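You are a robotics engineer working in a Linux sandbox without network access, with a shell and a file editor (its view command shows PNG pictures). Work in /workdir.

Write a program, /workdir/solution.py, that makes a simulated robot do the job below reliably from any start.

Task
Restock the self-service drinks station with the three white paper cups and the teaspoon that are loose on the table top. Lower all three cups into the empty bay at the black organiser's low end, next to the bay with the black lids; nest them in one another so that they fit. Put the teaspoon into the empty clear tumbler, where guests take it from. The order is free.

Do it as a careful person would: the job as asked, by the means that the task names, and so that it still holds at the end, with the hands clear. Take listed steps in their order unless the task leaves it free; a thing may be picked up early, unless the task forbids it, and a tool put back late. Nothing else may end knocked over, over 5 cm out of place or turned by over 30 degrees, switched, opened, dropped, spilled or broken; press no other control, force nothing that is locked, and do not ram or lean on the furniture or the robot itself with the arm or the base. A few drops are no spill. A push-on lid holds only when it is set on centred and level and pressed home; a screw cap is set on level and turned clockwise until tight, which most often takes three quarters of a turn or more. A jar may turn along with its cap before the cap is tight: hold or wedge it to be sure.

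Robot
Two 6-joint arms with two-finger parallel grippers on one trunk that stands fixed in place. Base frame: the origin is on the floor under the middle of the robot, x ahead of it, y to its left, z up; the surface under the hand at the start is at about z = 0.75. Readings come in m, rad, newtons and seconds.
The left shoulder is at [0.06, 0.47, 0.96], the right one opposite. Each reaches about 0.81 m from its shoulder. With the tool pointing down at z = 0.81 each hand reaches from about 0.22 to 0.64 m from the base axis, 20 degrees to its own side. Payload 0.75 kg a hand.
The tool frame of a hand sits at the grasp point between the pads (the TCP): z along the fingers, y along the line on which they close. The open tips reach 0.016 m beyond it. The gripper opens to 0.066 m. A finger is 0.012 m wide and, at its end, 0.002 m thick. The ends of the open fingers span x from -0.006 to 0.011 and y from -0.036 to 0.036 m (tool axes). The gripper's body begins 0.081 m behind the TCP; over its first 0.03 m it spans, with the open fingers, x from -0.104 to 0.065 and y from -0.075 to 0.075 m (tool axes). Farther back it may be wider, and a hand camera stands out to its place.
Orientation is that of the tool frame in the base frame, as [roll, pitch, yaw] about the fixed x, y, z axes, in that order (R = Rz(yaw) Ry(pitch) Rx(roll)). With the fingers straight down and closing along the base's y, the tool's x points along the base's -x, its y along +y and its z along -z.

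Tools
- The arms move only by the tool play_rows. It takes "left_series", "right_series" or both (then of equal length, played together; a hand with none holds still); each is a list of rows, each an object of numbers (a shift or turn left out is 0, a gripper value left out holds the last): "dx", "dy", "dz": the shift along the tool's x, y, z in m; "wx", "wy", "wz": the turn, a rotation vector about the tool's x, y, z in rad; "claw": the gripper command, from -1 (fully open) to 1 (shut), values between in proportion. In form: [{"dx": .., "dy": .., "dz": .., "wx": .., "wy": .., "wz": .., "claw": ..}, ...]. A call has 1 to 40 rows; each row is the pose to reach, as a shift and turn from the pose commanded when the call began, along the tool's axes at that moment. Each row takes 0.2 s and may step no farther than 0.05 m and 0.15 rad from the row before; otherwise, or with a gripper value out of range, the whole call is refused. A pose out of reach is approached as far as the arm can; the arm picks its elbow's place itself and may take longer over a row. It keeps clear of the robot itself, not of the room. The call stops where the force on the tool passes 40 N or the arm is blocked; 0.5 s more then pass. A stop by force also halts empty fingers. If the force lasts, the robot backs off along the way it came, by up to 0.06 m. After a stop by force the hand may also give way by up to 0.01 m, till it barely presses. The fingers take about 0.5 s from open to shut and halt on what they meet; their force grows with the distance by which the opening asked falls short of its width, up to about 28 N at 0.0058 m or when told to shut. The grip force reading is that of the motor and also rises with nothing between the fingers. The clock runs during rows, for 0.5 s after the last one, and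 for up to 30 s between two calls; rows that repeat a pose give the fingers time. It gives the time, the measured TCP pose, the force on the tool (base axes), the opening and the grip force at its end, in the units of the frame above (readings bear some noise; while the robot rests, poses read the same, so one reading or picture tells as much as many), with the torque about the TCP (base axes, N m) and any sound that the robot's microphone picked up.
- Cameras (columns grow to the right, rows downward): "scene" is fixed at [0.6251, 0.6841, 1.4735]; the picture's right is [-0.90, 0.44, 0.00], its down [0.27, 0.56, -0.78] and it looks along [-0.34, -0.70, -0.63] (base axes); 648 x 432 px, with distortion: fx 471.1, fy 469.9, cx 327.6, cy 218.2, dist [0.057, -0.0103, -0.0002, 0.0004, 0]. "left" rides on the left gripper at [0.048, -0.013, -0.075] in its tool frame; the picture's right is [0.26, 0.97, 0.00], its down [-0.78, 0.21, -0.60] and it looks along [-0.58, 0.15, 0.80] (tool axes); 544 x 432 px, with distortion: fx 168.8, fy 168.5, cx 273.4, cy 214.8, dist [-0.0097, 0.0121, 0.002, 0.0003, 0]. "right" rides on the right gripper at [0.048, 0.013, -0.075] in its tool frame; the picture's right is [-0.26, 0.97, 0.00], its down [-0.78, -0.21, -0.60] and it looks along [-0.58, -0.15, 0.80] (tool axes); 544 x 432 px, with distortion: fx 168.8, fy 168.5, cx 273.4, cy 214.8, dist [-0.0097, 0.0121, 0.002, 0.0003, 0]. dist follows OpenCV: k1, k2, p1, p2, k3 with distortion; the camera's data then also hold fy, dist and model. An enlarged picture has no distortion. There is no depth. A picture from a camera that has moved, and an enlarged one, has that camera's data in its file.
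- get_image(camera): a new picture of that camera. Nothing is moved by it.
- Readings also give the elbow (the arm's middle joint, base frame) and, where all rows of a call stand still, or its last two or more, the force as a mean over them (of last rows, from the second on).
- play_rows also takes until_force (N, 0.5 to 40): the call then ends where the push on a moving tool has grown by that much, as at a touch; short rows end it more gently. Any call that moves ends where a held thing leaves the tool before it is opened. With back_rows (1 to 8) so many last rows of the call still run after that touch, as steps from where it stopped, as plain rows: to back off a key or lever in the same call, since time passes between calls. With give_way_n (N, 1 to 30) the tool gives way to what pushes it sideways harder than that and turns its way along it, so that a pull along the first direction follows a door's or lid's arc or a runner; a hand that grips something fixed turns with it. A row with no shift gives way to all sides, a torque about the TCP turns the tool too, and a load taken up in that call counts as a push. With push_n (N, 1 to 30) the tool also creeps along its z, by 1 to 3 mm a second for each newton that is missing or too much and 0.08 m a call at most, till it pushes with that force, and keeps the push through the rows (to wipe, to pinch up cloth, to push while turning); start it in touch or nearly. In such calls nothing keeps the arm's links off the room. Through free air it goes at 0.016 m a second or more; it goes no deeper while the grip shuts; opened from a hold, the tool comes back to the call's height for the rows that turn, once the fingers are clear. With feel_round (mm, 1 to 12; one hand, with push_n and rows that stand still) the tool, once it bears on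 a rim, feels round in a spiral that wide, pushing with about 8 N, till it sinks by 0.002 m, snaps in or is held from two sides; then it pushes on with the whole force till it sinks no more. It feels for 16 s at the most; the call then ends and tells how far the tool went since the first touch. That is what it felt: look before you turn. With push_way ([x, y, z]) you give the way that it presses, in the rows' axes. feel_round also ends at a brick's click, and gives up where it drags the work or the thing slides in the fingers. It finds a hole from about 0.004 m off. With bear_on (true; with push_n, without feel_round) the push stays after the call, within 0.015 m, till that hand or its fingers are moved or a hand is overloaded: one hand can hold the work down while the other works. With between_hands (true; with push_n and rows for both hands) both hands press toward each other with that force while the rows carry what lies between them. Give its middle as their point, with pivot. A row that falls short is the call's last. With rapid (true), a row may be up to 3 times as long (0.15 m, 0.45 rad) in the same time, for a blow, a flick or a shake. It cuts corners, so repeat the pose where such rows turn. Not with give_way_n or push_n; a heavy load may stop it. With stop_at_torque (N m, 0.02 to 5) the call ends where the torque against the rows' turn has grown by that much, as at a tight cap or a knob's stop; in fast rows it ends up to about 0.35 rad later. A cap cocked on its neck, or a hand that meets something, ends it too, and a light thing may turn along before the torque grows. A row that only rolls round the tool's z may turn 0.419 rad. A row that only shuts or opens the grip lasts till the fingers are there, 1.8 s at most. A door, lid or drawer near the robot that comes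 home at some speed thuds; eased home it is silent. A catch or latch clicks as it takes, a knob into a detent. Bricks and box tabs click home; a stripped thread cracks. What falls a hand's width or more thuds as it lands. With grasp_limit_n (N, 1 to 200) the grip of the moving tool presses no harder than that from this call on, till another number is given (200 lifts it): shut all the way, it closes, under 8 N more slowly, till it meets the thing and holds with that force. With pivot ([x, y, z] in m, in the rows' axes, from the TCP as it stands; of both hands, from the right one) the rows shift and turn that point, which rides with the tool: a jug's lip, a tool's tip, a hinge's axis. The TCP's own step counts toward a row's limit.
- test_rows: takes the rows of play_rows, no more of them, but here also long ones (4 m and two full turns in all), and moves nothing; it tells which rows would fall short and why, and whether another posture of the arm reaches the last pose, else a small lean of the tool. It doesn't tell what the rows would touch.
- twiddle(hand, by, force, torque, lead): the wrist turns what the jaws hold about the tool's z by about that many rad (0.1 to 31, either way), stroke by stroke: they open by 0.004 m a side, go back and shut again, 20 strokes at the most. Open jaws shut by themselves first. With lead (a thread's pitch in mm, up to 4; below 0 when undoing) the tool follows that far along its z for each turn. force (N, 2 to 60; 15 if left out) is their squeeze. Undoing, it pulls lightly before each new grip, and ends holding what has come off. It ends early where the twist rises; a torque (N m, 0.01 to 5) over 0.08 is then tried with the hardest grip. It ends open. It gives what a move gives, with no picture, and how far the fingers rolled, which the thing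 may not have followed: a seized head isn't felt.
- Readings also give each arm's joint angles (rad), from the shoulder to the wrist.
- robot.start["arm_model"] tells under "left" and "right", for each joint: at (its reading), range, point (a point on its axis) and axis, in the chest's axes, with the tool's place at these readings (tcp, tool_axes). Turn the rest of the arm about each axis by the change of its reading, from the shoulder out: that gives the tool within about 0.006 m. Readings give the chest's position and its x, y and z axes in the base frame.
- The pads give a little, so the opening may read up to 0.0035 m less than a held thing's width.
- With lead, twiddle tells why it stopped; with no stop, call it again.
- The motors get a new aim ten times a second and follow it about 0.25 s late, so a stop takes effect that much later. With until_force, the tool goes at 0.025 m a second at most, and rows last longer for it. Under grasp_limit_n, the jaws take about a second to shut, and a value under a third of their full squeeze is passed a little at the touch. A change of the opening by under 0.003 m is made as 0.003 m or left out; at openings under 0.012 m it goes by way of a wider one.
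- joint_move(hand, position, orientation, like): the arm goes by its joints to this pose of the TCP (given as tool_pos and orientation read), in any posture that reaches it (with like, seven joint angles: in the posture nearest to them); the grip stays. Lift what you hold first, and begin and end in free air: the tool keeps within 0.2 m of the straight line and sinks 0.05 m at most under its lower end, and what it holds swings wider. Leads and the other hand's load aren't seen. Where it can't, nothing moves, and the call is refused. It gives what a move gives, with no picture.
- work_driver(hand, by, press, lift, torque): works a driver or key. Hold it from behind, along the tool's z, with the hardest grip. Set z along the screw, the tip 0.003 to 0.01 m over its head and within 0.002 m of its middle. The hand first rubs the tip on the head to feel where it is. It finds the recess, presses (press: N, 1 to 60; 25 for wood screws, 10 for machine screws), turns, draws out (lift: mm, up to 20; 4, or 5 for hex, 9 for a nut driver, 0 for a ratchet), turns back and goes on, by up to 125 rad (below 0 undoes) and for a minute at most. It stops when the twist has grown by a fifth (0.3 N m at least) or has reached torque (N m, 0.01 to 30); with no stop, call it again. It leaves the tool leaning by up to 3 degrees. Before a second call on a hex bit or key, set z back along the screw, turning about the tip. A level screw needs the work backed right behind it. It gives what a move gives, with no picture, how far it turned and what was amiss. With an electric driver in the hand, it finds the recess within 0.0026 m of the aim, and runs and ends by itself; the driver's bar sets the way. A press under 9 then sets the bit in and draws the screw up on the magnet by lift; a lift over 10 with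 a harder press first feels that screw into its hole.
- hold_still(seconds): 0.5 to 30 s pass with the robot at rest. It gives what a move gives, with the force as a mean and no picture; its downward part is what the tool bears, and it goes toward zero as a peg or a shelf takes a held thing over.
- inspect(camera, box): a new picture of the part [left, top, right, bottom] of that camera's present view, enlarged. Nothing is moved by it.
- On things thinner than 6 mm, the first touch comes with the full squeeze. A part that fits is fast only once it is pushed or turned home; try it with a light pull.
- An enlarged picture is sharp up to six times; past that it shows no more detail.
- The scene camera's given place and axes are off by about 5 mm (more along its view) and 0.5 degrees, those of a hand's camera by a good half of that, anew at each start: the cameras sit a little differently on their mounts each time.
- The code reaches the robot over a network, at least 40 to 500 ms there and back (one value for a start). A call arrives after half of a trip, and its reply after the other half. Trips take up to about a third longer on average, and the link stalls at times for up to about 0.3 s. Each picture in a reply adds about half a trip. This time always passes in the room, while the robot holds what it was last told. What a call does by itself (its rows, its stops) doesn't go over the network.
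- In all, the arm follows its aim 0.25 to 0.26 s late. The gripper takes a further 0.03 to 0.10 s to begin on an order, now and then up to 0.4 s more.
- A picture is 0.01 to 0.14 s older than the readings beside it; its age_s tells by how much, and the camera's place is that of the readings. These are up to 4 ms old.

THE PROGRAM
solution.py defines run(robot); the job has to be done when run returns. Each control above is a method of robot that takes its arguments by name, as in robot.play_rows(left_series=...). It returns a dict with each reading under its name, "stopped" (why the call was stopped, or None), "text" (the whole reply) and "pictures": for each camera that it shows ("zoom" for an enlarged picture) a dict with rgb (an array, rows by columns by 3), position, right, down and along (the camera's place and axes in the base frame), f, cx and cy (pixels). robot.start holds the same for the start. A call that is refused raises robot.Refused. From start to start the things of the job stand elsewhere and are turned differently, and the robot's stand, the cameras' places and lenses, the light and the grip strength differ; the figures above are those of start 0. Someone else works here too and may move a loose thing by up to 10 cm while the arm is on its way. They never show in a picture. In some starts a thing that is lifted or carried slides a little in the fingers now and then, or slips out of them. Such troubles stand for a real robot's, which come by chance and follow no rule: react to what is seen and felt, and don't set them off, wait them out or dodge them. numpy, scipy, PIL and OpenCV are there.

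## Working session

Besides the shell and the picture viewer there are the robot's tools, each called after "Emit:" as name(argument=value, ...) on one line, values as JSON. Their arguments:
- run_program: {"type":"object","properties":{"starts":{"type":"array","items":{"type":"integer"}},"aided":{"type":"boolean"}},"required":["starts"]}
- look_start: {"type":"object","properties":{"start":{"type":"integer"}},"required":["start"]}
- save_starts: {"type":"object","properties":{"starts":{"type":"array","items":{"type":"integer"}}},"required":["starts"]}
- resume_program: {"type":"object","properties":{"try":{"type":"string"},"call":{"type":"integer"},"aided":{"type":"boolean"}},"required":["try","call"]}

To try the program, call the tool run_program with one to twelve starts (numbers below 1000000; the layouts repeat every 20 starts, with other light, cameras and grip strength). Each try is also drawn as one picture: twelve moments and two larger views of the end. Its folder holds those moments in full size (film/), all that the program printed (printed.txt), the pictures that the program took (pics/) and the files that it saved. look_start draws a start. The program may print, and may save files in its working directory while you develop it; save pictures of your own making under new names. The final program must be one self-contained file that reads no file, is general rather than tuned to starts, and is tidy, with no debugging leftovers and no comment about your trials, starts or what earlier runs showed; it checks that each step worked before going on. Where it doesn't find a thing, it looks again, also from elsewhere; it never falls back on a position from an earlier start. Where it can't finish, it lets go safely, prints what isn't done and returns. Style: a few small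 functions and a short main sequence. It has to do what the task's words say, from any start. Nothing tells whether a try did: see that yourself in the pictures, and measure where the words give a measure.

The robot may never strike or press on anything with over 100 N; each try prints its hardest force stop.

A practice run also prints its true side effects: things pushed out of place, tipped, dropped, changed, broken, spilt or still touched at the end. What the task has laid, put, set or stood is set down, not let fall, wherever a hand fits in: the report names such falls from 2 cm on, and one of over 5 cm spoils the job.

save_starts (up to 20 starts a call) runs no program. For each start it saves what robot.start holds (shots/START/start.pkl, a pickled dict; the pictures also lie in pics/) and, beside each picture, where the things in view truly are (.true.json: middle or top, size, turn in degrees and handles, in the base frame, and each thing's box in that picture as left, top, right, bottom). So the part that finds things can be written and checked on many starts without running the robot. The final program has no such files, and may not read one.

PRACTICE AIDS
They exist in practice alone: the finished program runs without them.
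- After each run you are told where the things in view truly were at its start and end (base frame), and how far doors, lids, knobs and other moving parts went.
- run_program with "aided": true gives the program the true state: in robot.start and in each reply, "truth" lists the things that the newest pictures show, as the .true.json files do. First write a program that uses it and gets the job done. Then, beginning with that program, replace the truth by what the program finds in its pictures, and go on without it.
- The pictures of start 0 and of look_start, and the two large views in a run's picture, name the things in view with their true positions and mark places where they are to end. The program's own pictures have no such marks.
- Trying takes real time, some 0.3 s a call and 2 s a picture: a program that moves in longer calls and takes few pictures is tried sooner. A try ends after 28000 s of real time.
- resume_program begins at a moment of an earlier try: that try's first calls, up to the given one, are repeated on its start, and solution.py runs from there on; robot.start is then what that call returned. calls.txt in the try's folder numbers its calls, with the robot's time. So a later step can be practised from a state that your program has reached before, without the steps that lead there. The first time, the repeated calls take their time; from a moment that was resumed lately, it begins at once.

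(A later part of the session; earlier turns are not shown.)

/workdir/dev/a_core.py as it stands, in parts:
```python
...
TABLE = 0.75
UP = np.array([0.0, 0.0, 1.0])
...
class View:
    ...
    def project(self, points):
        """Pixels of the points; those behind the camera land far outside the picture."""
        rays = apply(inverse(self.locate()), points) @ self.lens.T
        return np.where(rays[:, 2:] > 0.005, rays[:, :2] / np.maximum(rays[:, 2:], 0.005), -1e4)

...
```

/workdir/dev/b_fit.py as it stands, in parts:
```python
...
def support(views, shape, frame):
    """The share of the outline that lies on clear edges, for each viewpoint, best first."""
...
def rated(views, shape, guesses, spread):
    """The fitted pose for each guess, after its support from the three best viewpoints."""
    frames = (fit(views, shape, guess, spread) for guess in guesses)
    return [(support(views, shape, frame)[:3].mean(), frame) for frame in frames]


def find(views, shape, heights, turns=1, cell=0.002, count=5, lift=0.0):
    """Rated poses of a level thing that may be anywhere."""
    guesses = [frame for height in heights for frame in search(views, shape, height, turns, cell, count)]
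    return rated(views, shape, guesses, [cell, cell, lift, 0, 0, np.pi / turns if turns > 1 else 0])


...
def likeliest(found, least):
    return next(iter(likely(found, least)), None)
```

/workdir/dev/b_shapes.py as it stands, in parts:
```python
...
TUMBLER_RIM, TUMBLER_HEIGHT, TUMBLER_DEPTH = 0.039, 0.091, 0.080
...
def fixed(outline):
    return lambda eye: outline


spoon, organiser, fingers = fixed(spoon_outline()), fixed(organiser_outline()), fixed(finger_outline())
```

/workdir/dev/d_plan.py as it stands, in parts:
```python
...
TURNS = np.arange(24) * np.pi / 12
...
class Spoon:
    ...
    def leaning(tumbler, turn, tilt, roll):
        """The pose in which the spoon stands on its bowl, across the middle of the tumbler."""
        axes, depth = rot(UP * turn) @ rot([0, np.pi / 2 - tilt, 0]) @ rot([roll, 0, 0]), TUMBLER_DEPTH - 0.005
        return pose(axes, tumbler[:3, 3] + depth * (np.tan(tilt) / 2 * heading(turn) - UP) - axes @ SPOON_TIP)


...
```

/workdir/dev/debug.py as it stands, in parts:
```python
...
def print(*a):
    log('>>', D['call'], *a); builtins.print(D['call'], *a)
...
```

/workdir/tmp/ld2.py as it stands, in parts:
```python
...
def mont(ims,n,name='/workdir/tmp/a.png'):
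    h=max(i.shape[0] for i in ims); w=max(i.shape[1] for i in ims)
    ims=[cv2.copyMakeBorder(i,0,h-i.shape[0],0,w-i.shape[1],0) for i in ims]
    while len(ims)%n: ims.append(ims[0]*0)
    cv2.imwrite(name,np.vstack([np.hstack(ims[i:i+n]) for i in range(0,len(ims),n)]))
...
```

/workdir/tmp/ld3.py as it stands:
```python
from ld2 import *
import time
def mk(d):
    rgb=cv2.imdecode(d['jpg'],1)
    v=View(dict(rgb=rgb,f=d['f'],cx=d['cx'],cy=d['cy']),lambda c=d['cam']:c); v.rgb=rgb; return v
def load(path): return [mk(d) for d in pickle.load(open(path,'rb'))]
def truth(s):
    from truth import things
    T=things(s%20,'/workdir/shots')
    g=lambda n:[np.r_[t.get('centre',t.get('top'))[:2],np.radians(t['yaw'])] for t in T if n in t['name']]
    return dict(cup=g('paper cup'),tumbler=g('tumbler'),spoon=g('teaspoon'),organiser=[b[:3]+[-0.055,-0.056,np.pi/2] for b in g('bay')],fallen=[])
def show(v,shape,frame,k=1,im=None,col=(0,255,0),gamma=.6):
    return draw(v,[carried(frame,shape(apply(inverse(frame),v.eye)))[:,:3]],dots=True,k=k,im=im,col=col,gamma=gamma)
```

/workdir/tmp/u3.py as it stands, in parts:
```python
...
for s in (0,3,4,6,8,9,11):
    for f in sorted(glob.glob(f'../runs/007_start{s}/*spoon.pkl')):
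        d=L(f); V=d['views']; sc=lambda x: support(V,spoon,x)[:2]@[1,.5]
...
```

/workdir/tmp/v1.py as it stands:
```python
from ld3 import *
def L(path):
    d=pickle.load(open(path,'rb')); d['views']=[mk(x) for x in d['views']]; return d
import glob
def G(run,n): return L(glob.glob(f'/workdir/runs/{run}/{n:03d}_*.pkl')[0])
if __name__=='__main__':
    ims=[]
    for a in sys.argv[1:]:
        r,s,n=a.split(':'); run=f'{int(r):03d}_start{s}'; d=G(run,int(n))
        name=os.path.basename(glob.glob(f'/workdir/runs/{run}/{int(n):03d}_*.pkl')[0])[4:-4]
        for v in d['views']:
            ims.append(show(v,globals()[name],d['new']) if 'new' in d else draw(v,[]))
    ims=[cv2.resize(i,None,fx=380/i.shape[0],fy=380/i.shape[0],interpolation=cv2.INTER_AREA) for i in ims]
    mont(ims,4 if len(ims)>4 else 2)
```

```bash
cd /workdir/tmp && grep -H "scores" ../runs/009_start1[067]/log.txt ../runs/009_start14/log.txt | sed 's/\.\.\/runs\///; s/log.txt//; s/call.*spoon/spoon/' | cut -c1-130
cat > w1.py <<'E'
from v1 import *
for a in sys.argv[1:]:
    r,s,n=a.split(':'); d=G(f'{int(r):03d}_start{s}',int(n)); V=d['views']
    f=find(V,spoon,[TABLE],turns=90,count=12)
    print(a,*[f'{sc:.2f}@{fr[:2,3]}' for sc,fr in sorted(f,key=lambda e:-e[0])[:5]],flush=True)
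E
python w1.py 9:16:1 9:16:22 
```

```text
009_start10/:[1] spoon [ 0.361 -0.148  0.75 ] scores [0.62 0.27] [0.91 0.32] [1. 1.] [0.82 0.42] 
009_start10/:[8] spoon [ 0.361 -0.149  0.75 ] scores [0.63 0.26] [0.88 0.33] [1. 1.] [0.87 0.45] 
009_start10/:[15] spoon [ 0.361 -0.148  0.75 ] scores [0.6  0.24] [0.83 0.35] [0.97 0.92] [0.84 0.47] 
009_start10/:[22] spoon [ 0.361 -0.148  0.75 ] scores [0.63 0.26] [0.89 0.33] [0.92 0.43] [0.84 0.47] 
009_start10/:[29] spoon [ 0.611 -0.13   0.814] scores [0.57 0.26] [0.86 0.34] [0.87 0.52] [0.61 0.59] 
009_start16/:[1] spoon [ 0.344 -0.108  0.75 ] scores [0.54 0.22] [0.81 0.28] [1.   0.97] [0.68 0.51] 
009_start16/:[8] spoon [ 0.344 -0.108  0.75 ] scores [0.48 0.22] [0.77 0.26] [1. 1.] [0.68 0.49] 
009_start16/:[15] spoon [ 0.344 -0.108  0.75 ] scores [0.45 0.23] [0.78 0.26] [0.94 0.94] [0.66 0.55] 
009_start16/:[21] spoon [ 0.343 -0.109  0.75 ] scores [0.49 0.21] [0.77 0.38] [0.91 0.91] [0.65 0.58] 
009_start16/:[28] spoon [ 0.342 -0.11   0.75 ] scores [0.49 0.21] [0.77 0.34] [0.91 0.91] [0.68 0.56] 
009_start16/:[31] spoon [ 0.284 -0.109  0.75 ] scores [0.44 0.23] [0.77 0.42] [0.93 0.9 ] [0.75 0.61] 
009_start16/:[38] spoon [ 0.612 -0.093  0.813] scores [0.49 0.21] [0.76 0.4 ] [0.92 0.9 ] [0.73 0.66] 
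009_start17/:[1] spoon [ 0.322 -0.027  0.75 ] scores [0.43 0.28] [0.9  0.26] [0.96 0.93] [0.78 0.45] 
009_start17/:[8] spoon [ 0.322 -0.028  0.75 ] scores [0.43 0.26] [0.9  0.32] [0.95 0.94] [0.79 0.46] 
009_start17/:[15] spoon [ 0.322 -0.028  0.75 ] scores [0.39 0.26] [0.93 0.28] [0.99 0.91] [0.83 0.45] 
009_start17/:[22] spoon [ 0.322 -0.027  0.75 ] scores [0.39 0.23] [0.91 0.24] [0.94 0.72] [0.84 0.43] 
009_start17/:[25] spoon [ 0.319 -0.108  0.75 ] scores [0.41 0.27] [0.94 0.25] [0.99 0.75] [0.72 0.45] 
009_start17/:[32] spoon [ 0.523 -0.111  0.812] scores [0.38 0.24] [0.88 0.29] [0.97 0.75] [0.81 0.58] 
009_start14/:[1] spoon [0.224 0.026 0.75 ] scores [0.49 0.24] [0.99 0.36] [1. 1.] [0.74 0.4 ] 
009_start14/:[8] spoon [0.224 0.026 0.75 ] scores [0.51 0.26] [0.99 0.32] [1.   0.96] [0.75 0.44] 
009_start14/:[15] spoon [0.224 0.026 0.75 ] scores [0.5  0.25] [0.97 0.34] [1. 1.] [0.75 0.41] 
009_start14/:[22] spoon [0.224 0.025 0.75 ] scores [0.49 0.24] [1.   0.37] [0.85 0.67] [0.84 0.45] 
9:16:1 0.68@[ 0.34 -0.11] 0.49@[0.41 0.4 ] 0.48@[0.31 0.4 ] 0.44@[0.39 0.4 ] 0.43@[0.49 0.24]
9:16:22 0.20@[ 0.67 -0.  ] 0.20@[0.46 0.04] 0.20@[ 0.63 -0.07] 0.19@[ 0.51 -0.07] 0.18@[0.49 0.08]
```

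```bash
cd /workdir/tmp && cat > w1.py <<'E'
from v1 import *
ims=[]
for a in sys.argv[1:]:
    r,s,n=a.split(':'); d=G(f'{int(r):03d}_start{s}',int(n)); V=d['views']
    f=find(V,spoon,[TABLE],turns=90,count=12)
    T=likeliest(find(V,tumbler_rim,[TABLE+TUMBLER_HEIGHT],lift=.001),.55)
    g=rated(V,spoon,[Spoon.leaning(T,t,.63,0) for t in TURNS[::2]],[0.003, 0.003, 0.002, 0.1, 0.04, 0.12])
    print(a,*[f'{sc:.2f}@{fr[:2,3]}' for sc,fr in sorted(f,key=lambda e:-e[0])[:3]],'tumbler',np.array([s for s,_ in g]),flush=True)
    sc,fr=max(g,key=lambda e:e[0]); print(support(V,spoon,fr))
    sv=sorted(V,key=lambda v:-support([v],spoon,fr)[0])[:4]
    for v in sv:
        im=show(v,spoon,fr,k=3); c=(v.project(T[None,:3,3]-.03*UP)[0]*3).astype(int); im=cv2.copyMakeBorder(im,200,200,200,200,0); ims.append(im[c[1]+30:c[1]+370,c[0]+30:c[0]+370])
mont(ims,4)
E
python w1.py 9:16:21 9:16:31 9:10:29 
```

```text
9:16:21 0.63@[ 0.34 -0.11] 0.57@[0.39 0.4 ] 0.57@[0.34 0.4 ] tumbler [0.17 0.17 0.19 0.21 0.16 0.18 0.23 0.3  0.35 0.29 0.41 0.26]
[0.55 0.52 0.17 0.06 0.04 0.04 0.03 0.   0.   0.   0.   0.  ]
9:16:31 0.74@[ 0.28 -0.11] 0.60@[0.34 0.4 ] 0.55@[0.39 0.4 ] tumbler [0.23 0.21 0.21 0.13 0.16 0.2  0.22 0.28 0.23 0.43 0.37 0.33]
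[0.64 0.51 0.14 0.1  0.09 0.03 0.   0.   0.   0.   0.   0.  ]
9:10:29 0.47@[0.35 0.4 ] 0.46@[0.65 0.24] 0.44@[0.66 0.24] tumbler [0.35 0.3  0.34 0.24 0.11 0.19 0.21 0.58 0.59 0.58 0.36 0.38]
[0.79 0.61 0.38 0.38 0.12 0.   0.   0.   0.   0.   0.   0.  ]
```

View /workdir/tmp/a.png

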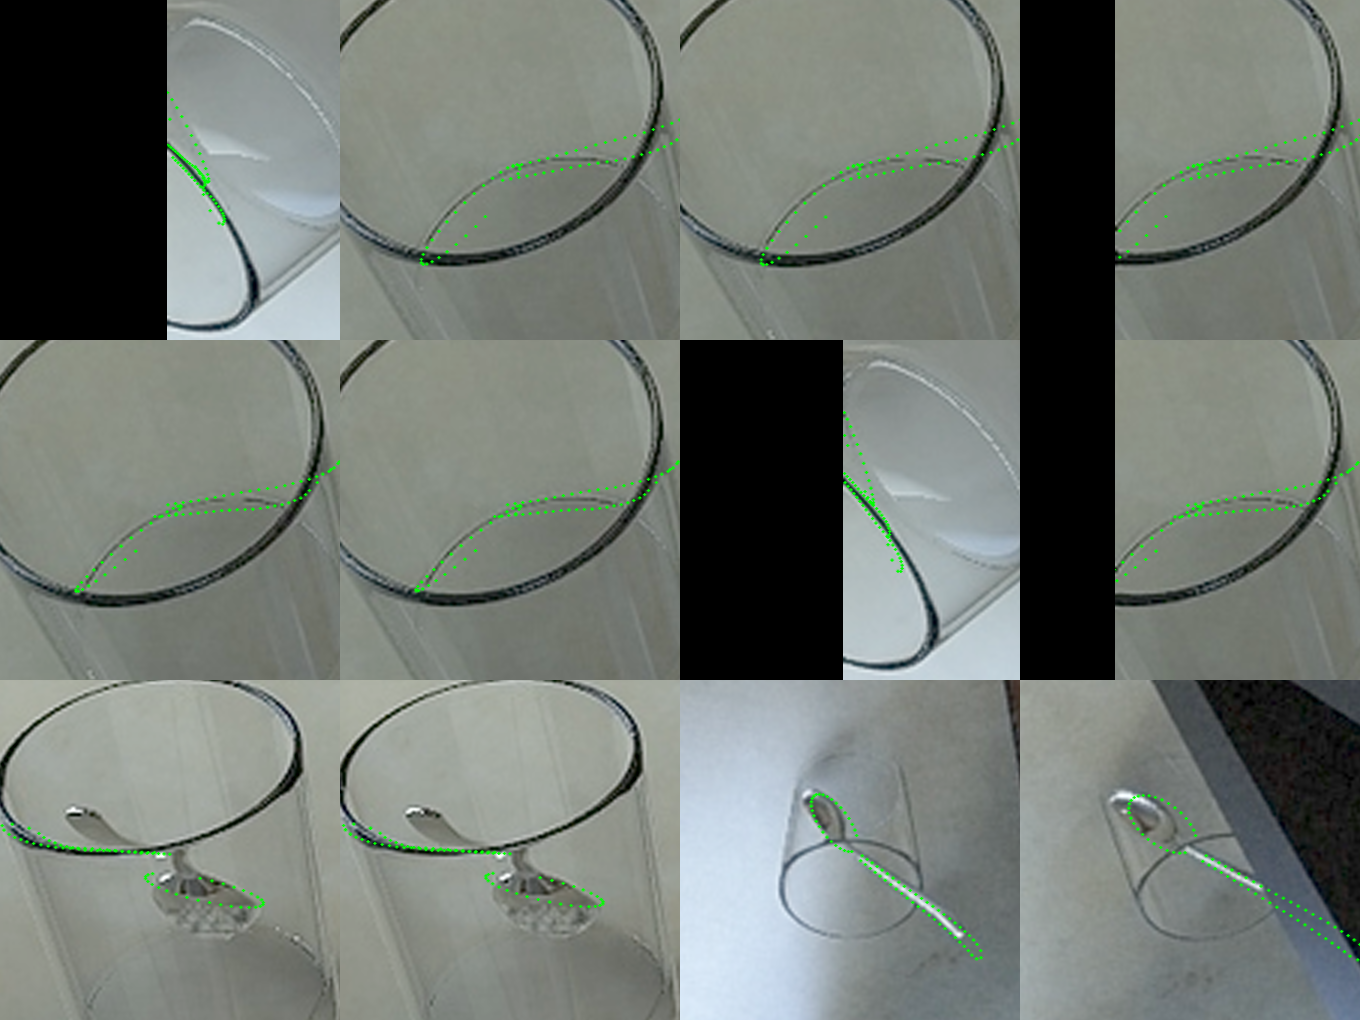

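```bash
cd /workdir/tmp && cat > w2.py <<'E'
from v1 import *
O=spoon(UP); nb=28; hd,bw=fixed(O[:-nb]),fixed(O[-nb:]); print(len(O))
for run in sorted(glob.glob('/workdir/runs/009_start*')):
    run=os.path.basename(run)
    if int(run[9:])%2!=int(sys.argv[1]): continue
    for p in sorted(glob.glob(f'/workdir/runs/{run}/*_survey.pkl'))[3:5]:
        V=L(p)['views']
        f=sorted(find(V,spoon,[TABLE],turns=90,count=12),key=lambda e:-e[0])[:3]
        print(run,os.path.basename(p)[:3],*[f'| {sc:.2f} h{support(V,hd,fr)[:3].mean():.2f} b{support(V,bw,fr)[:3].mean():.2f} @{fr[:2,3]}' for sc,fr in f],flush=True)
    s=''
    for p in sorted(glob.glob(f'/workdir/runs/{run}/*_spoon.pkl')):
        d=L(p); V=d['views']; fr=d['new']
        s+=f' [{os.path.basename(p)[:3]} z{fr[2,3]:.2f} h{support(V,hd,fr)[:2]@[1,.5]:.2f} b{support(V,bw,fr)[:2]@[1,.5]:.2f}]'
    print('     ',s,flush=True)
E
(python w2.py 0 > w2a.txt &  python w2.py 1 > w2b.txt; wait); cat w2a.txt w2b.txt
```

```text
77
009_start10 022 | 0.84 h0.93 b0.71 @[ 0.36 -0.15] | 0.45 h0.67 b0.26 @[0.65 0.24] | 0.44 h0.59 b0.18 @[0.35 0.4 ]
009_start10 029 | 0.47 h0.61 b0.21 @[0.35 0.4 ] | 0.46 h0.69 b0.20 @[0.65 0.24] | 0.44 h0.64 b0.15 @[0.66 0.24]
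       [023 z0.75 h1.31 b1.29] [024 z0.75 h1.31 b1.39] [025 z0.76 h1.14 b1.21] [027 z0.92 h1.27 b1.04] [028 z0.86 h1.31 b1.00]
009_start12 022 | 0.80 h0.80 b0.86 @[0.24 0.06] | 0.46 h0.56 b0.31 @[0.39 0.44] | 0.45 h0.57 b0.33 @[0.39 0.39]
009_start12 029 | 0.46 h0.54 b0.37 @[0.44 0.45] | 0.45 h0.65 b0.11 @[0.23 0.45] | 0.45 h0.56 b0.33 @[0.39 0.39]
       [023 z0.75 h1.23 b1.29] [024 z0.75 h0.99 b1.25] [025 z0.75 h0.70 b1.02] [027 z0.92 h1.11 b1.00] [028 z0.85 h1.28 b0.80]
009_start14 022 | 0.85 h0.91 b0.83 @[0.22 0.03] | 0.42 h0.56 b0.18 @[0.2 0.1] | 0.40 h0.48 b0.29 @[0.35 0.4 ]
      
009_start16 021 | 0.63 h0.63 b0.70 @[ 0.34 -0.11] | 0.57 h0.75 b0.33 @[0.39 0.4 ] | 0.57 h0.73 b0.31 @[0.34 0.4 ]
009_start16 028 | 0.68 h0.71 b0.75 @[ 0.34 -0.11] | 0.57 h0.76 b0.30 @[0.34 0.4 ] | 0.55 h0.72 b0.30 @[0.39 0.4 ]
       [029 z0.75 h1.14 b1.32] [030 z0.75 h0.14 b0.25] [032 z0.75 h1.21 b1.02] [033 z0.75 h0.69 b0.77] [034 z0.76 h0.81 b0.36] [036 z0.91 h1.13 b0.64] [037 z0.86 h1.06 b0.79]
009_start2 022 | 0.67 h0.76 b0.80 @[ 0.23 -0.01] | 0.48 h0.61 b0.25 @[0.44 0.28] | 0.39 h0.55 b0.17 @[0.5  0.28]
      
009_start8 022 | 0.70 h0.80 b0.61 @[0.25 0.02] | 0.40 h0.57 b0.13 @[ 0.21 -0.01] | 0.35 h0.40 b0.31 @[0.35 0.45]
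009_start8 028 | 0.69 h0.70 b0.73 @[0.3  0.06] | 0.39 h0.46 b0.32 @[0.37 0.45] | 0.39 h0.61 b0.08 @[0.32 0.02]
       [023 z0.75 h1.46 b1.27] [024 z0.75 h1.48 b1.23] [025 z0.75 h0.86 b1.16] [026 z0.80 h1.15 b1.16] [027 z0.79 h1.06 b1.14] [029 z0.75 h1.29 b1.09] [030 z0.75 h1.42 b1.36] [031 z0.75 h1.18 b1.32] [033 z0.92 h1.32 b1.34] [034 z0.86 h1.21 b1.07]
77
009_start1 022 | 0.83 h0.86 b0.79 @[ 0.27 -0.05] | 0.50 h0.60 b0.37 @[0.35 0.48] | 0.31 h0.37 b0.24 @[0.44 0.44]
009_start1 026 | 0.48 h0.62 b0.29 @[0.34 0.48] | 0.34 h0.44 b0.20 @[0.47 0.46] | 0.30 h0.41 b0.19 @[0.5  0.48]
       [023 z0.75 h1.33 b1.20] [024 z0.75 h1.02 b1.34] [025 z0.75 h1.07 b1.18]
009_start13 022 | 0.81 h0.84 b0.79 @[ 0.31 -0.1 ] | 0.39 h0.58 b0.08 @[ 0.36 -0.08] | 0.39 h0.41 b0.44 @[0.34 0.45]
009_start13 029 | 0.47 h0.57 b0.29 @[0.34 0.48] | 0.37 h0.45 b0.27 @[0.39 0.45] | 0.37 h0.47 b0.20 @[0.63 0.03]
       [023 z0.75 h1.29 b1.30] [024 z0.75 h0.89 b0.82] [025 z0.76 h1.00 b1.07] [027 z0.91 h1.18 b0.79] [028 z0.86 h1.16 b0.95]
009_start15 017 | 0.87 h0.94 b0.74 @[0.45 0.02] | 0.41 h0.59 b0.20 @[0.48 0.04] | 0.38 h0.36 b0.44 @[0.41 0.05]
009_start15 024 | 0.86 h0.94 b0.76 @[0.45 0.02] | 0.43 h0.55 b0.29 @[0.49 0.05] | 0.38 h0.37 b0.48 @[0.41 0.05]
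       [025 z0.75 h1.44 b1.18] [026 z0.75 h1.18 b0.59] [027 z0.75 h0.97 b0.71] [029 z0.75 h1.34 b0.91] [030 z0.75 h1.09 b0.46] [031 z0.75 h1.17 b0.61] [032 z0.80 h1.07 b1.02] [033 z0.79 h1.11 b0.98] [035 z0.75 h0.89 b1.34] [036 z0.75 h1.20 b1.21] [037 z0.75 h1.12 b1.36] [039 z0.92 h1.15 b1.41] [040 z0.86 h1.27 b1.38]
009_start17 022 | 0.84 h0.85 b0.82 @[ 0.32 -0.03] | 0.42 h0.56 b0.25 @[0.44 0.28] | 0.42 h0.56 b0.18 @[0.41 0.44]
009_start17 025 | 0.71 h0.83 b0.52 @[ 0.32 -0.11] | 0.42 h0.58 b0.20 @[0.44 0.28] | 0.41 h0.59 b0.12 @[0.49 0.29]
       [023 z0.75 h1.23 b1.27] [024 z0.75 h0.10 b0.32] [026 z0.75 h1.34 b1.02] [027 z0.75 h1.26 b0.55] [028 z0.75 h0.99 b0.30] [030 z0.91 h1.33 b0.64] [031 z0.85 h1.24 b0.86]
009_start5 022 | 0.73 h0.69 b0.81 @[ 0.36 -0.04] | 0.51 h0.66 b0.27 @[0.35 0.4 ] | 0.50 h0.60 b0.36 @[0.35 0.43]
009_start5 029 | 0.50 h0.67 b0.21 @[0.35 0.4 ] | 0.49 h0.58 b0.35 @[0.35 0.43] | 0.47 h0.57 b0.30 @[0.43 0.45]
       [023 z0.75 h1.29 b1.14] [024 z0.75 h1.03 b1.39] [025 z0.75 h0.88 b1.20] [027 z0.92 h1.07 b1.07] [028 z0.86 h0.99 b1.09]
009_start7 022 | 0.71 h0.77 b0.74 @[0.3  0.14] | 0.50 h0.67 b0.26 @[0.39 0.44] | 0.50 h0.63 b0.26 @[0.44 0.28]
009_start7 029 | 0.51 h0.59 b0.39 @[0.35 0.48] | 0.47 h0.59 b0.27 @[0.4  0.44] | 0.47 h0.62 b0.25 @[0.39 0.44]
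       [023 z0.75 h1.27 b1.27] [024 z0.75 h1.12 b1.14] [025 z0.76 h1.04 b0.73] [027 z0.92 h1.08 b0.98] [028 z0.86 h1.06 b0.95]
```

```bash
cd /workdir/runs && grep -H "left the tool" 00[5-9]_*/log.txt 00[5-9]_*/printed.txt | cut -c1-100 | sort -u | head -20; python - <<'E'
import glob,re
import numpy as np
for f in sorted(glob.glob('00[6-9]_*/log.txt')):
    for l in open(f):
        m=re.match(r'\s+\[(\d+)\] call (\d+) (\w+) d \[([-\d ]+)\] at (\[.*?\]) score .* w ([\d.]+)',l)
        if m and float(m[6])<0.012 and m[3] in('cup','spoon'):
            d=np.array(m[4].split(),int)
            if np.linalg.norm(d[:3])>5 or np.linalg.norm(d[3:])>130: print(f[:-8],m[1],m[2],m[3],d,m[5],m[6])
E
sed -n '/plan teaspoon/,$p' 009_start15/log.txt | cut -c1-170 | head -40
```

```text
007_start0/printed.txt:   STOP 281 stopped in row 8 (right hand): the held thing left the tool; the 
007_start0/printed.txt:the right arm stopped: stopped in row 8 (right hand): the held thing left the
007_start6/printed.txt:   STOP 317 stopped in row 6 (left hand): the held thing left the tool; the c
007_start6/printed.txt:the left arm stopped: stopped in row 6 (left hand): the held thing left the t
009_start1/log.txt:   STOP 280 stopped in row 19 (right hand): the held thing left the tool; the com
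009_start1/log.txt:>> 280 the right arm stopped: stopped in row 19 (right hand): the held thing left
009_start1/printed.txt:280 the right arm stopped: stopped in row 19 (right hand): the held thing lef
009_start15/log.txt:   STOP 305 stopped in row 5 (left hand): the held thing left the tool; the comm
009_start15/log.txt:>> 305 the left arm stopped: stopped in row 5 (left hand): the held thing left t
009_start15/printed.txt:305 the left arm stopped: stopped in row 5 (left hand): the held thing left 
009_start1 25 279 spoon [   2    0   -1  -87 -106   -7] [ 0.266 -0.052  0.754] 0.0062
009_start12 18 214 cup [   1   -3   -6  -31 -104    0] [0.228 0.269 0.889] 0.002
009_start14 18 216 cup [ -1  -3  -4 -58 -68  -1] [0.266 0.16  0.885] 0.0023
009_start15 31 351 spoon [ -5  -1  -1  17  31 -24] [0.439 0.041 0.749] 0.0067
009_start16 34 404 spoon [  2   4   5  38 142 -58] [ 0.288 -0.107  0.761] 0.0064
009_start16 36 410 spoon [  5  -1  -8 -47 -86 -43] [ 0.619 -0.099  0.908] 0.0064
009_start17 28 320 spoon [   3   -1   -6 -168 -121   35] [ 0.324 -0.11   0.749] 0.0061
009_start17 30 326 spoon [ -9  -1  -4 -67  82 -95] [ 0.519 -0.11   0.908] 0.0061
009_start5 18 215 cup [  1  -3  -4 -22 -88  -1] [0.27  0.207 0.886] 0.0026
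  plan teaspoon table left q [0.765 0.963 1.005 0.15  0.999 1.308] tool z [ 0.     0.199 -0.98 ] cpu 40
  [25] call 294 spoon d [-1  0  0  0  0  5] at [0.448 0.02  0.75 ] score [1.35] w 0.0204
  [26] call 297 spoon d [0 0 0 0 0 3] at [0.448 0.02  0.75 ] score [0.98] w 0.0204
  settled [-0.6 -1.2  0.6 -3.7 -4.3  3.1]
  grip 0 call 301 w 0.0059 tool [0.463 0.035 0.768] q [0.77  0.961 1.012 0.145 0.997 1.326] F [-13.6, 13.9, 3.9] widths [0.0059]
      truth 302 play_rows teaspoon [0.443 0.026 0.757] tilt 3 yaw -151.0 [0.749, 0.765]
  [27] call 304 spoon d [  0   2   0  58  23 -33] at [0.442 0.027 0.749] score [0.86 0.85] w 0.0059
   STOP 305 stopped in row 5 (left hand): the held thing left the tool; the commanded pose is now the measured one | t: 993.1 left_tool_pos: [0.4587, 0.0523, 0.8162] left
      truth 305 play_rows teaspoon [0.441 0.034 0.757] tilt 18 yaw -150.0 [0.746, 0.769]
>> 305 the left arm stopped: stopped in row 5 (left hand): the held thing left the tool; the commanded pose is now the measured one
[28] call 337 t 1096 cpu 32 cups stack [0.595 0.215 0.914] bay [0.595 0.214 0.753] tumbler [ 0.468 -0.147  0.841] spoon [0.441 0.035 0.75 ] scores [0.7  0.26] [0.91 0.32]
  plan teaspoon table left q [0.752 0.911 1.109 0.167 0.95  1.233] tool z [ 0.     0.199 -0.98 ] cpu 36
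  [29] call 341 spoon d [  3   2   0   0   0 -11] at [0.444 0.037 0.75 ] score [1.19] w 0.0204
  [30] call 344 spoon d [2 1 0 0 0 1] at [0.446 0.038 0.75 ] score [0.86] w 0.0204
  settled [ 0.5  0.2 -0.1 -1.3 -4.2 -1.5]
  grip 0 call 348 w 0.0067 tool [0.465 0.051 0.768] q [0.742 0.916 1.102 0.167 0.95  1.212] F [-1.5, 1.8, 6.3] widths [0.0059, 0.0, 0.0, 0.0067]
      truth 349 play_rows teaspoon [0.438 0.039 0.758] tilt 14 yaw -152.0 [0.747, 0.768]
  [31] call 351 spoon d [ -5  -1  -1  17  31 -24] at [0.439 0.041 0.749] score [0.9  0.85] w 0.0067
      truth 352 play_rows teaspoon [0.33  0.056 0.947] tilt 15 yaw 134.0 [0.936, 0.958]
      truth 353 play_rows teaspoon [0.298 0.061 0.812] tilt 18 yaw 107.0 [0.799, 0.825]
  [32] call 355 spoon d [ -2   2   0   1 -29   9] at [0.298 0.062 0.802] score [0.95 0.89] w 0.0067
      truth 356 play_rows teaspoon [0.301 0.059 0.804] tilt 19 yaw 107.0 [0.791, 0.817]
      truth 357 play_rows teaspoon [0.302 0.058 0.796] tilt 19 yaw 106.0 [0.783, 0.809]
  [33] call 359 spoon d [  0  -1   0 -26  42   7] at [0.301 0.057 0.786] score [0.99 0.92] w 0.0067
      truth 360 play_rows teaspoon [0.3   0.061 0.788] tilt 17 yaw 106.0 [0.776, 0.799]
      truth 361 play_rows teaspoon [0.3   0.059 0.774] tilt 17 yaw 106.0 [0.762, 0.785]
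      truth 362 play_rows teaspoon [0.301 0.061 0.762] tilt 17 yaw 106.0 [0.75, 0.773]
  settled [ 0.4  0.8 -0.1  1.8  4.9 -0.1]
      truth 363 play_rows teaspoon [0.299 0.06  0.757] tilt 0 yaw 106.0 [0.75, 0.764]
  grip 0.022 call 363 w 0.0216 tool [0.312 0.033 0.772] q [ 0.929  0.814  1.293  0.312  1.138 -0.433] F [-9.1, 14.7, 3.8] widths [0.0067, 0.0067, 0.0067, 0.0067, 0.0067, 
[34] call 396 t 1288 cpu 33 cups stack [0.595 0.215 0.914] bay [0.595 0.214 0.753] tumbler [ 0.468 -0.147  0.84 ] spoon [0.298 0.059 0.75 ] scores [0.68 0.26] [0.93 0.31]
  plan teaspoon tumbler right q [0.983 0.789 1.436 0.584 0.674 1.905] tool z [ 0.435 -0.    -0.9  ] cpu 1
  [35] call 401 spoon d [ 2  0  0  0  0 15] at [0.3   0.059 0.75 ] score [1.06] w 0.0204
  [36] call 404 spoon d [ -1   1   0   0   0 -13] at [0.299 0.06  0.75 ] score [1.21] w 0.0204
  settled [ 1.5  0.8  0.7  1.1 -1.3 -0.4]
  grip 0 call 408 w 0.0064 tool [0.308 0.033 0.767] q [0.98  0.795 1.423 0.582 0.678 1.905] F [-7.1, -8.9, 5.5] widths [0.0064]
      truth 409 play_rows teaspoon [0.298 0.055 0.757] tilt 1 yaw 105.0 [0.75, 0.765]
  [37] call 411 spoon d [  1  -1   0  52 -45   2] at [0.3   0.055 0.75 ] score [1.22 1.04] w 0.0064
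      truth 412 play_rows teaspoon [ 0.417 -0.064  0.986] tilt 42 yaw 139.0 [0.934, 1.037]
      truth 413 play_rows teaspoon [ 0.485 -0.149  0.92 ] tilt 62 yaw 180.0 [0.855, 0.986]
```

```bash
cd /workdir/runs && for s in 0 6; do grep -n -B9 -A4 "STOP" 007_start$s/printed.txt | cut -c1-200; echo; done; for f in 009_start*/log.txt 008_start*/log.txt; do echo "== $f"; sed -n '/plan teaspoon/,$p' $f | grep -E "plan teaspoon|grip 0.022" | sed 's/q \[[^]]*\]//; s/tool \[.*widths//' | cut -c1-170; done
```

```text
69-      truth 233 play_rows paper cup [0.6   0.154 0.85 ] tilt 0 yaw 163.0 [0.785, 0.915]
70-  grip 0.022 call 233 w 0.0218 tool [0.553 0.14  0.918] q [ 0.556  0.608  1.215  0.176  0.865 -0.858] F [-1.7, 1.7, 3.9] 0.0
71-[22] call 266 t 807 cpu 24 cups [] stack [0.595 0.152 0.913] bay [0.589 0.163 0.753] tumbler [ 0.473 -0.198  0.841] spoon [ 0.344 -0.04   0.75 ]
72-  choose teaspoon right q [ 0.991  0.806  1.321 -0.161  0.939  1.115] lean 0.15 cpu 0
73-  [23] call 271 spoon d [-1  0  0  0  0  8] at [ 0.343 -0.04   0.75 ] sup [0.87 0.87] w 0.0204
74-  [24] call 274 spoon d [ 0  0  0  0  0 -6] at [ 0.343 -0.04   0.75 ] sup [0.86 0.83] w 0.0204
75-  grip 0 call 277 w 0.0059 tool [ 0.363 -0.042  0.767] q [ 0.993  0.807  1.326 -0.163  0.931  1.116] F [-2.5, -2.4, 4.6] 28.0
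76-      truth 278 play_rows teaspoon [ 0.35  -0.044  0.763] tilt 1 yaw 176.0 [0.755, 0.77]
77-  [25] call 280 spoon d [  1   1   2  77  -9 -12] at [ 0.342 -0.042  0.756] sup [0.75 0.66] w 0.0059
78:   STOP 281 stopped in row 8 (right hand): the held thing left the tool; the commanded pose is now the measured one | t: 867.7 left_tool_pos: [0.1965, 0.7004, 1.1289] left_orientation: [3.081, 0.04
79-      truth 281 play_rows teaspoon [ 0.369 -0.047  0.757] tilt 13 yaw 177.0 [0.747, 0.768]
80-the right arm stopped: stopped in row 8 (right hand): the held thing left the tool; the commanded pose is now the measured one
81-[26] call 315 t 975 cpu 28 cups [] stack [0.595 0.152 0.913] bay [0.589 0.163 0.753] tumbler [ 0.473 -0.198  0.841] spoon [ 0.359 -0.047  0.75 ]
82-  choose teaspoon right q [ 0.959  0.813  1.307 -0.153  0.935  1.027] lean 0.15 cpu 0

70-      truth 265 play_rows paper cup [0.606 0.204 0.852] tilt 0 yaw -58.0 [0.786, 0.917]
71-  grip 0.022 call 268 w 0.0219 tool [0.569 0.181 0.92 ] q [ 0.471  0.561  1.291  0.154  0.838 -0.626] F [-3.4, 1.2, 2.5] 0.1
72-[24] call 300 t 983 cpu 22 cups [] stack [0.606 0.202 0.914] bay [0.594 0.211 0.753] tumbler [ 0.468 -0.13   0.841] spoon [0.408 0.067 0.75 ]
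73-  choose teaspoon left q [0.757 0.786 1.365 0.186 0.926 1.979] lean 0.15 cpu 1
74-  [25] call 304 spoon d [-1  1  0  0  0  4] at [0.407 0.068 0.75 ] sup [0.88 0.83] w 0.0198
75-  [26] call 307 spoon d [ 0  0  0  0  0 -2] at [0.407 0.067 0.75 ] sup [0.87 0.18] w 0.0198
76-  grip 0 call 313 w 0.006 tool [0.413 0.091 0.766] q [0.757 0.782 1.378 0.192 0.917 1.979] F [4.3, -4.9, 7.0] 33.2
77-      truth 314 play_rows teaspoon [0.408 0.068 0.768] tilt 12 yaw -108.0 [0.746, 0.789]
78-  [27] call 316 spoon d [   0    2   -8  121 -108   -1] at [0.407 0.069 0.756] sup [0.82 0.08] w 0.0063
79:   STOP 317 stopped in row 6 (left hand): the held thing left the tool; the commanded pose is now the measured one | t: 1045.0 left_tool_pos: [0.4161, 0.0936, 0.8333] left_orientation: [3.133, -0.1
80-      truth 317 play_rows teaspoon [0.41  0.081 0.757] tilt 5 yaw -107.0 [0.749, 0.765]
81-the left arm stopped: stopped in row 6 (left hand): the held thing left the tool; the commanded pose is now the measured one
82-[28] call 349 t 1153 cpu 26 cups [] stack [0.606 0.202 0.914] bay [0.594 0.211 0.753] tumbler [ 0.468 -0.13   0.841] spoon [0.409 0.08  0.75 ]
83-  choose teaspoon left q [0.736 0.762 1.412 0.191 0.906 1.946] lean 0.15 cpu 1

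== 009_start1/log.txt
  plan teaspoon table right  tool z [-0.149  0.    -0.989] cpu 61
== 009_start10/log.txt
  plan teaspoon tumbler right  tool z [ 0.149 -0.    -0.989] cpu 1
  grip 0.022 call 294 w 0.0223  [0.0062, 0.0062, 0.0062, 0.0062, 0.0062, 0.0062, 0.0062, 0.0062, 0.0062]
== 009_start12/log.txt
  plan teaspoon tumbler right  tool z [ 0.296  0.19  -0.936] cpu 3
  grip 0.022 call 293 w 0.022  [0.0059, 0.0059, 0.0059, 0.0059, 0.0059, 0.0059, 0.0059, 0.0059]
== 009_start13/log.txt
  plan teaspoon tumbler right  tool z [ 0.149 -0.    -0.989] cpu 1
  grip 0.022 call 291 w 0.022  [0.0061, 0.0061, 0.0061, 0.0061, 0.0061, 0.0061, 0.0061, 0.0061]
== 009_start14/log.txt
== 009_start15/log.txt
  plan teaspoon table left  tool z [ 0.     0.199 -0.98 ] cpu 40
  plan teaspoon table left  tool z [ 0.     0.199 -0.98 ] cpu 36
  grip 0.022 call 363 w 0.0216  [0.0067, 0.0067, 0.0067, 0.0067, 0.0067, 0.0067, 0.0067, 0.0067]
  plan teaspoon tumbler right  tool z [ 0.435 -0.    -0.9  ] cpu 1
  grip 0.022 call 425 w 0.0224  [0.0064, 0.0064, 0.0064, 0.0064, 0.0064, 0.0064, 0.0064, 0.0064]
== 009_start16/log.txt
  plan teaspoon tumbler right  tool z [ 0.149 -0.    -0.989] cpu 2
  plan teaspoon tumbler right  tool z [ 0.296 -0.    -0.955] cpu 2
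  grip 0.022 call 418 w 0.0224  [0.0064, 0.0064, 0.0064, 0.0064, 0.0064, 0.0064, 0.0064, 0.0064]
== 009_start17/log.txt
  plan teaspoon tumbler right  tool z [ 0.149 -0.    -0.989] cpu 2
  plan teaspoon tumbler right  tool z [ 0.296  0.    -0.955] cpu 3
  grip 0.022 call 334 w 0.022  [0.0061, 0.0061, 0.0061, 0.0061, 0.0061, 0.0061, 0.0061, 0.0061]
== 009_start2/log.txt
== 009_start5/log.txt
  plan teaspoon tumbler right  tool z [ 0.296 -0.    -0.955] cpu 2
  grip 0.022 call 295 w 0.0221  [0.0061, 0.0061, 0.0061, 0.0061, 0.0061, 0.0061, 0.0061, 0.0061, 0.0061]
== 009_start7/log.txt
  plan teaspoon tumbler left  tool z [ 0.149 -0.    -0.989] cpu 13
  grip 0.022 call 307 w 0.0222  [0.0062, 0.0062, 0.0062, 0.0062, 0.0062, 0.0062, 0.0062, 0.0062, 0.0062]
== 009_start8/log.txt
  plan teaspoon table left  tool z [-0.149  0.    -0.989] cpu 50
  grip 0.022 call 290 w 0.0221  [0.0061, 0.0061, 0.0061, 0.0061, 0.0061, 0.0061, 0.0061, 0.0061]
  plan teaspoon tumbler right  tool z [ 0.435 -0.    -0.9  ] cpu 3
  grip 0.022 call 354 w 0.0224  [0.0065, 0.0065, 0.0065, 0.0065, 0.0065, 0.0065, 0.0065, 0.0065]
== 008_start*/log.txtsed: can't read 008_start*/log.txt: No such file or directory
```

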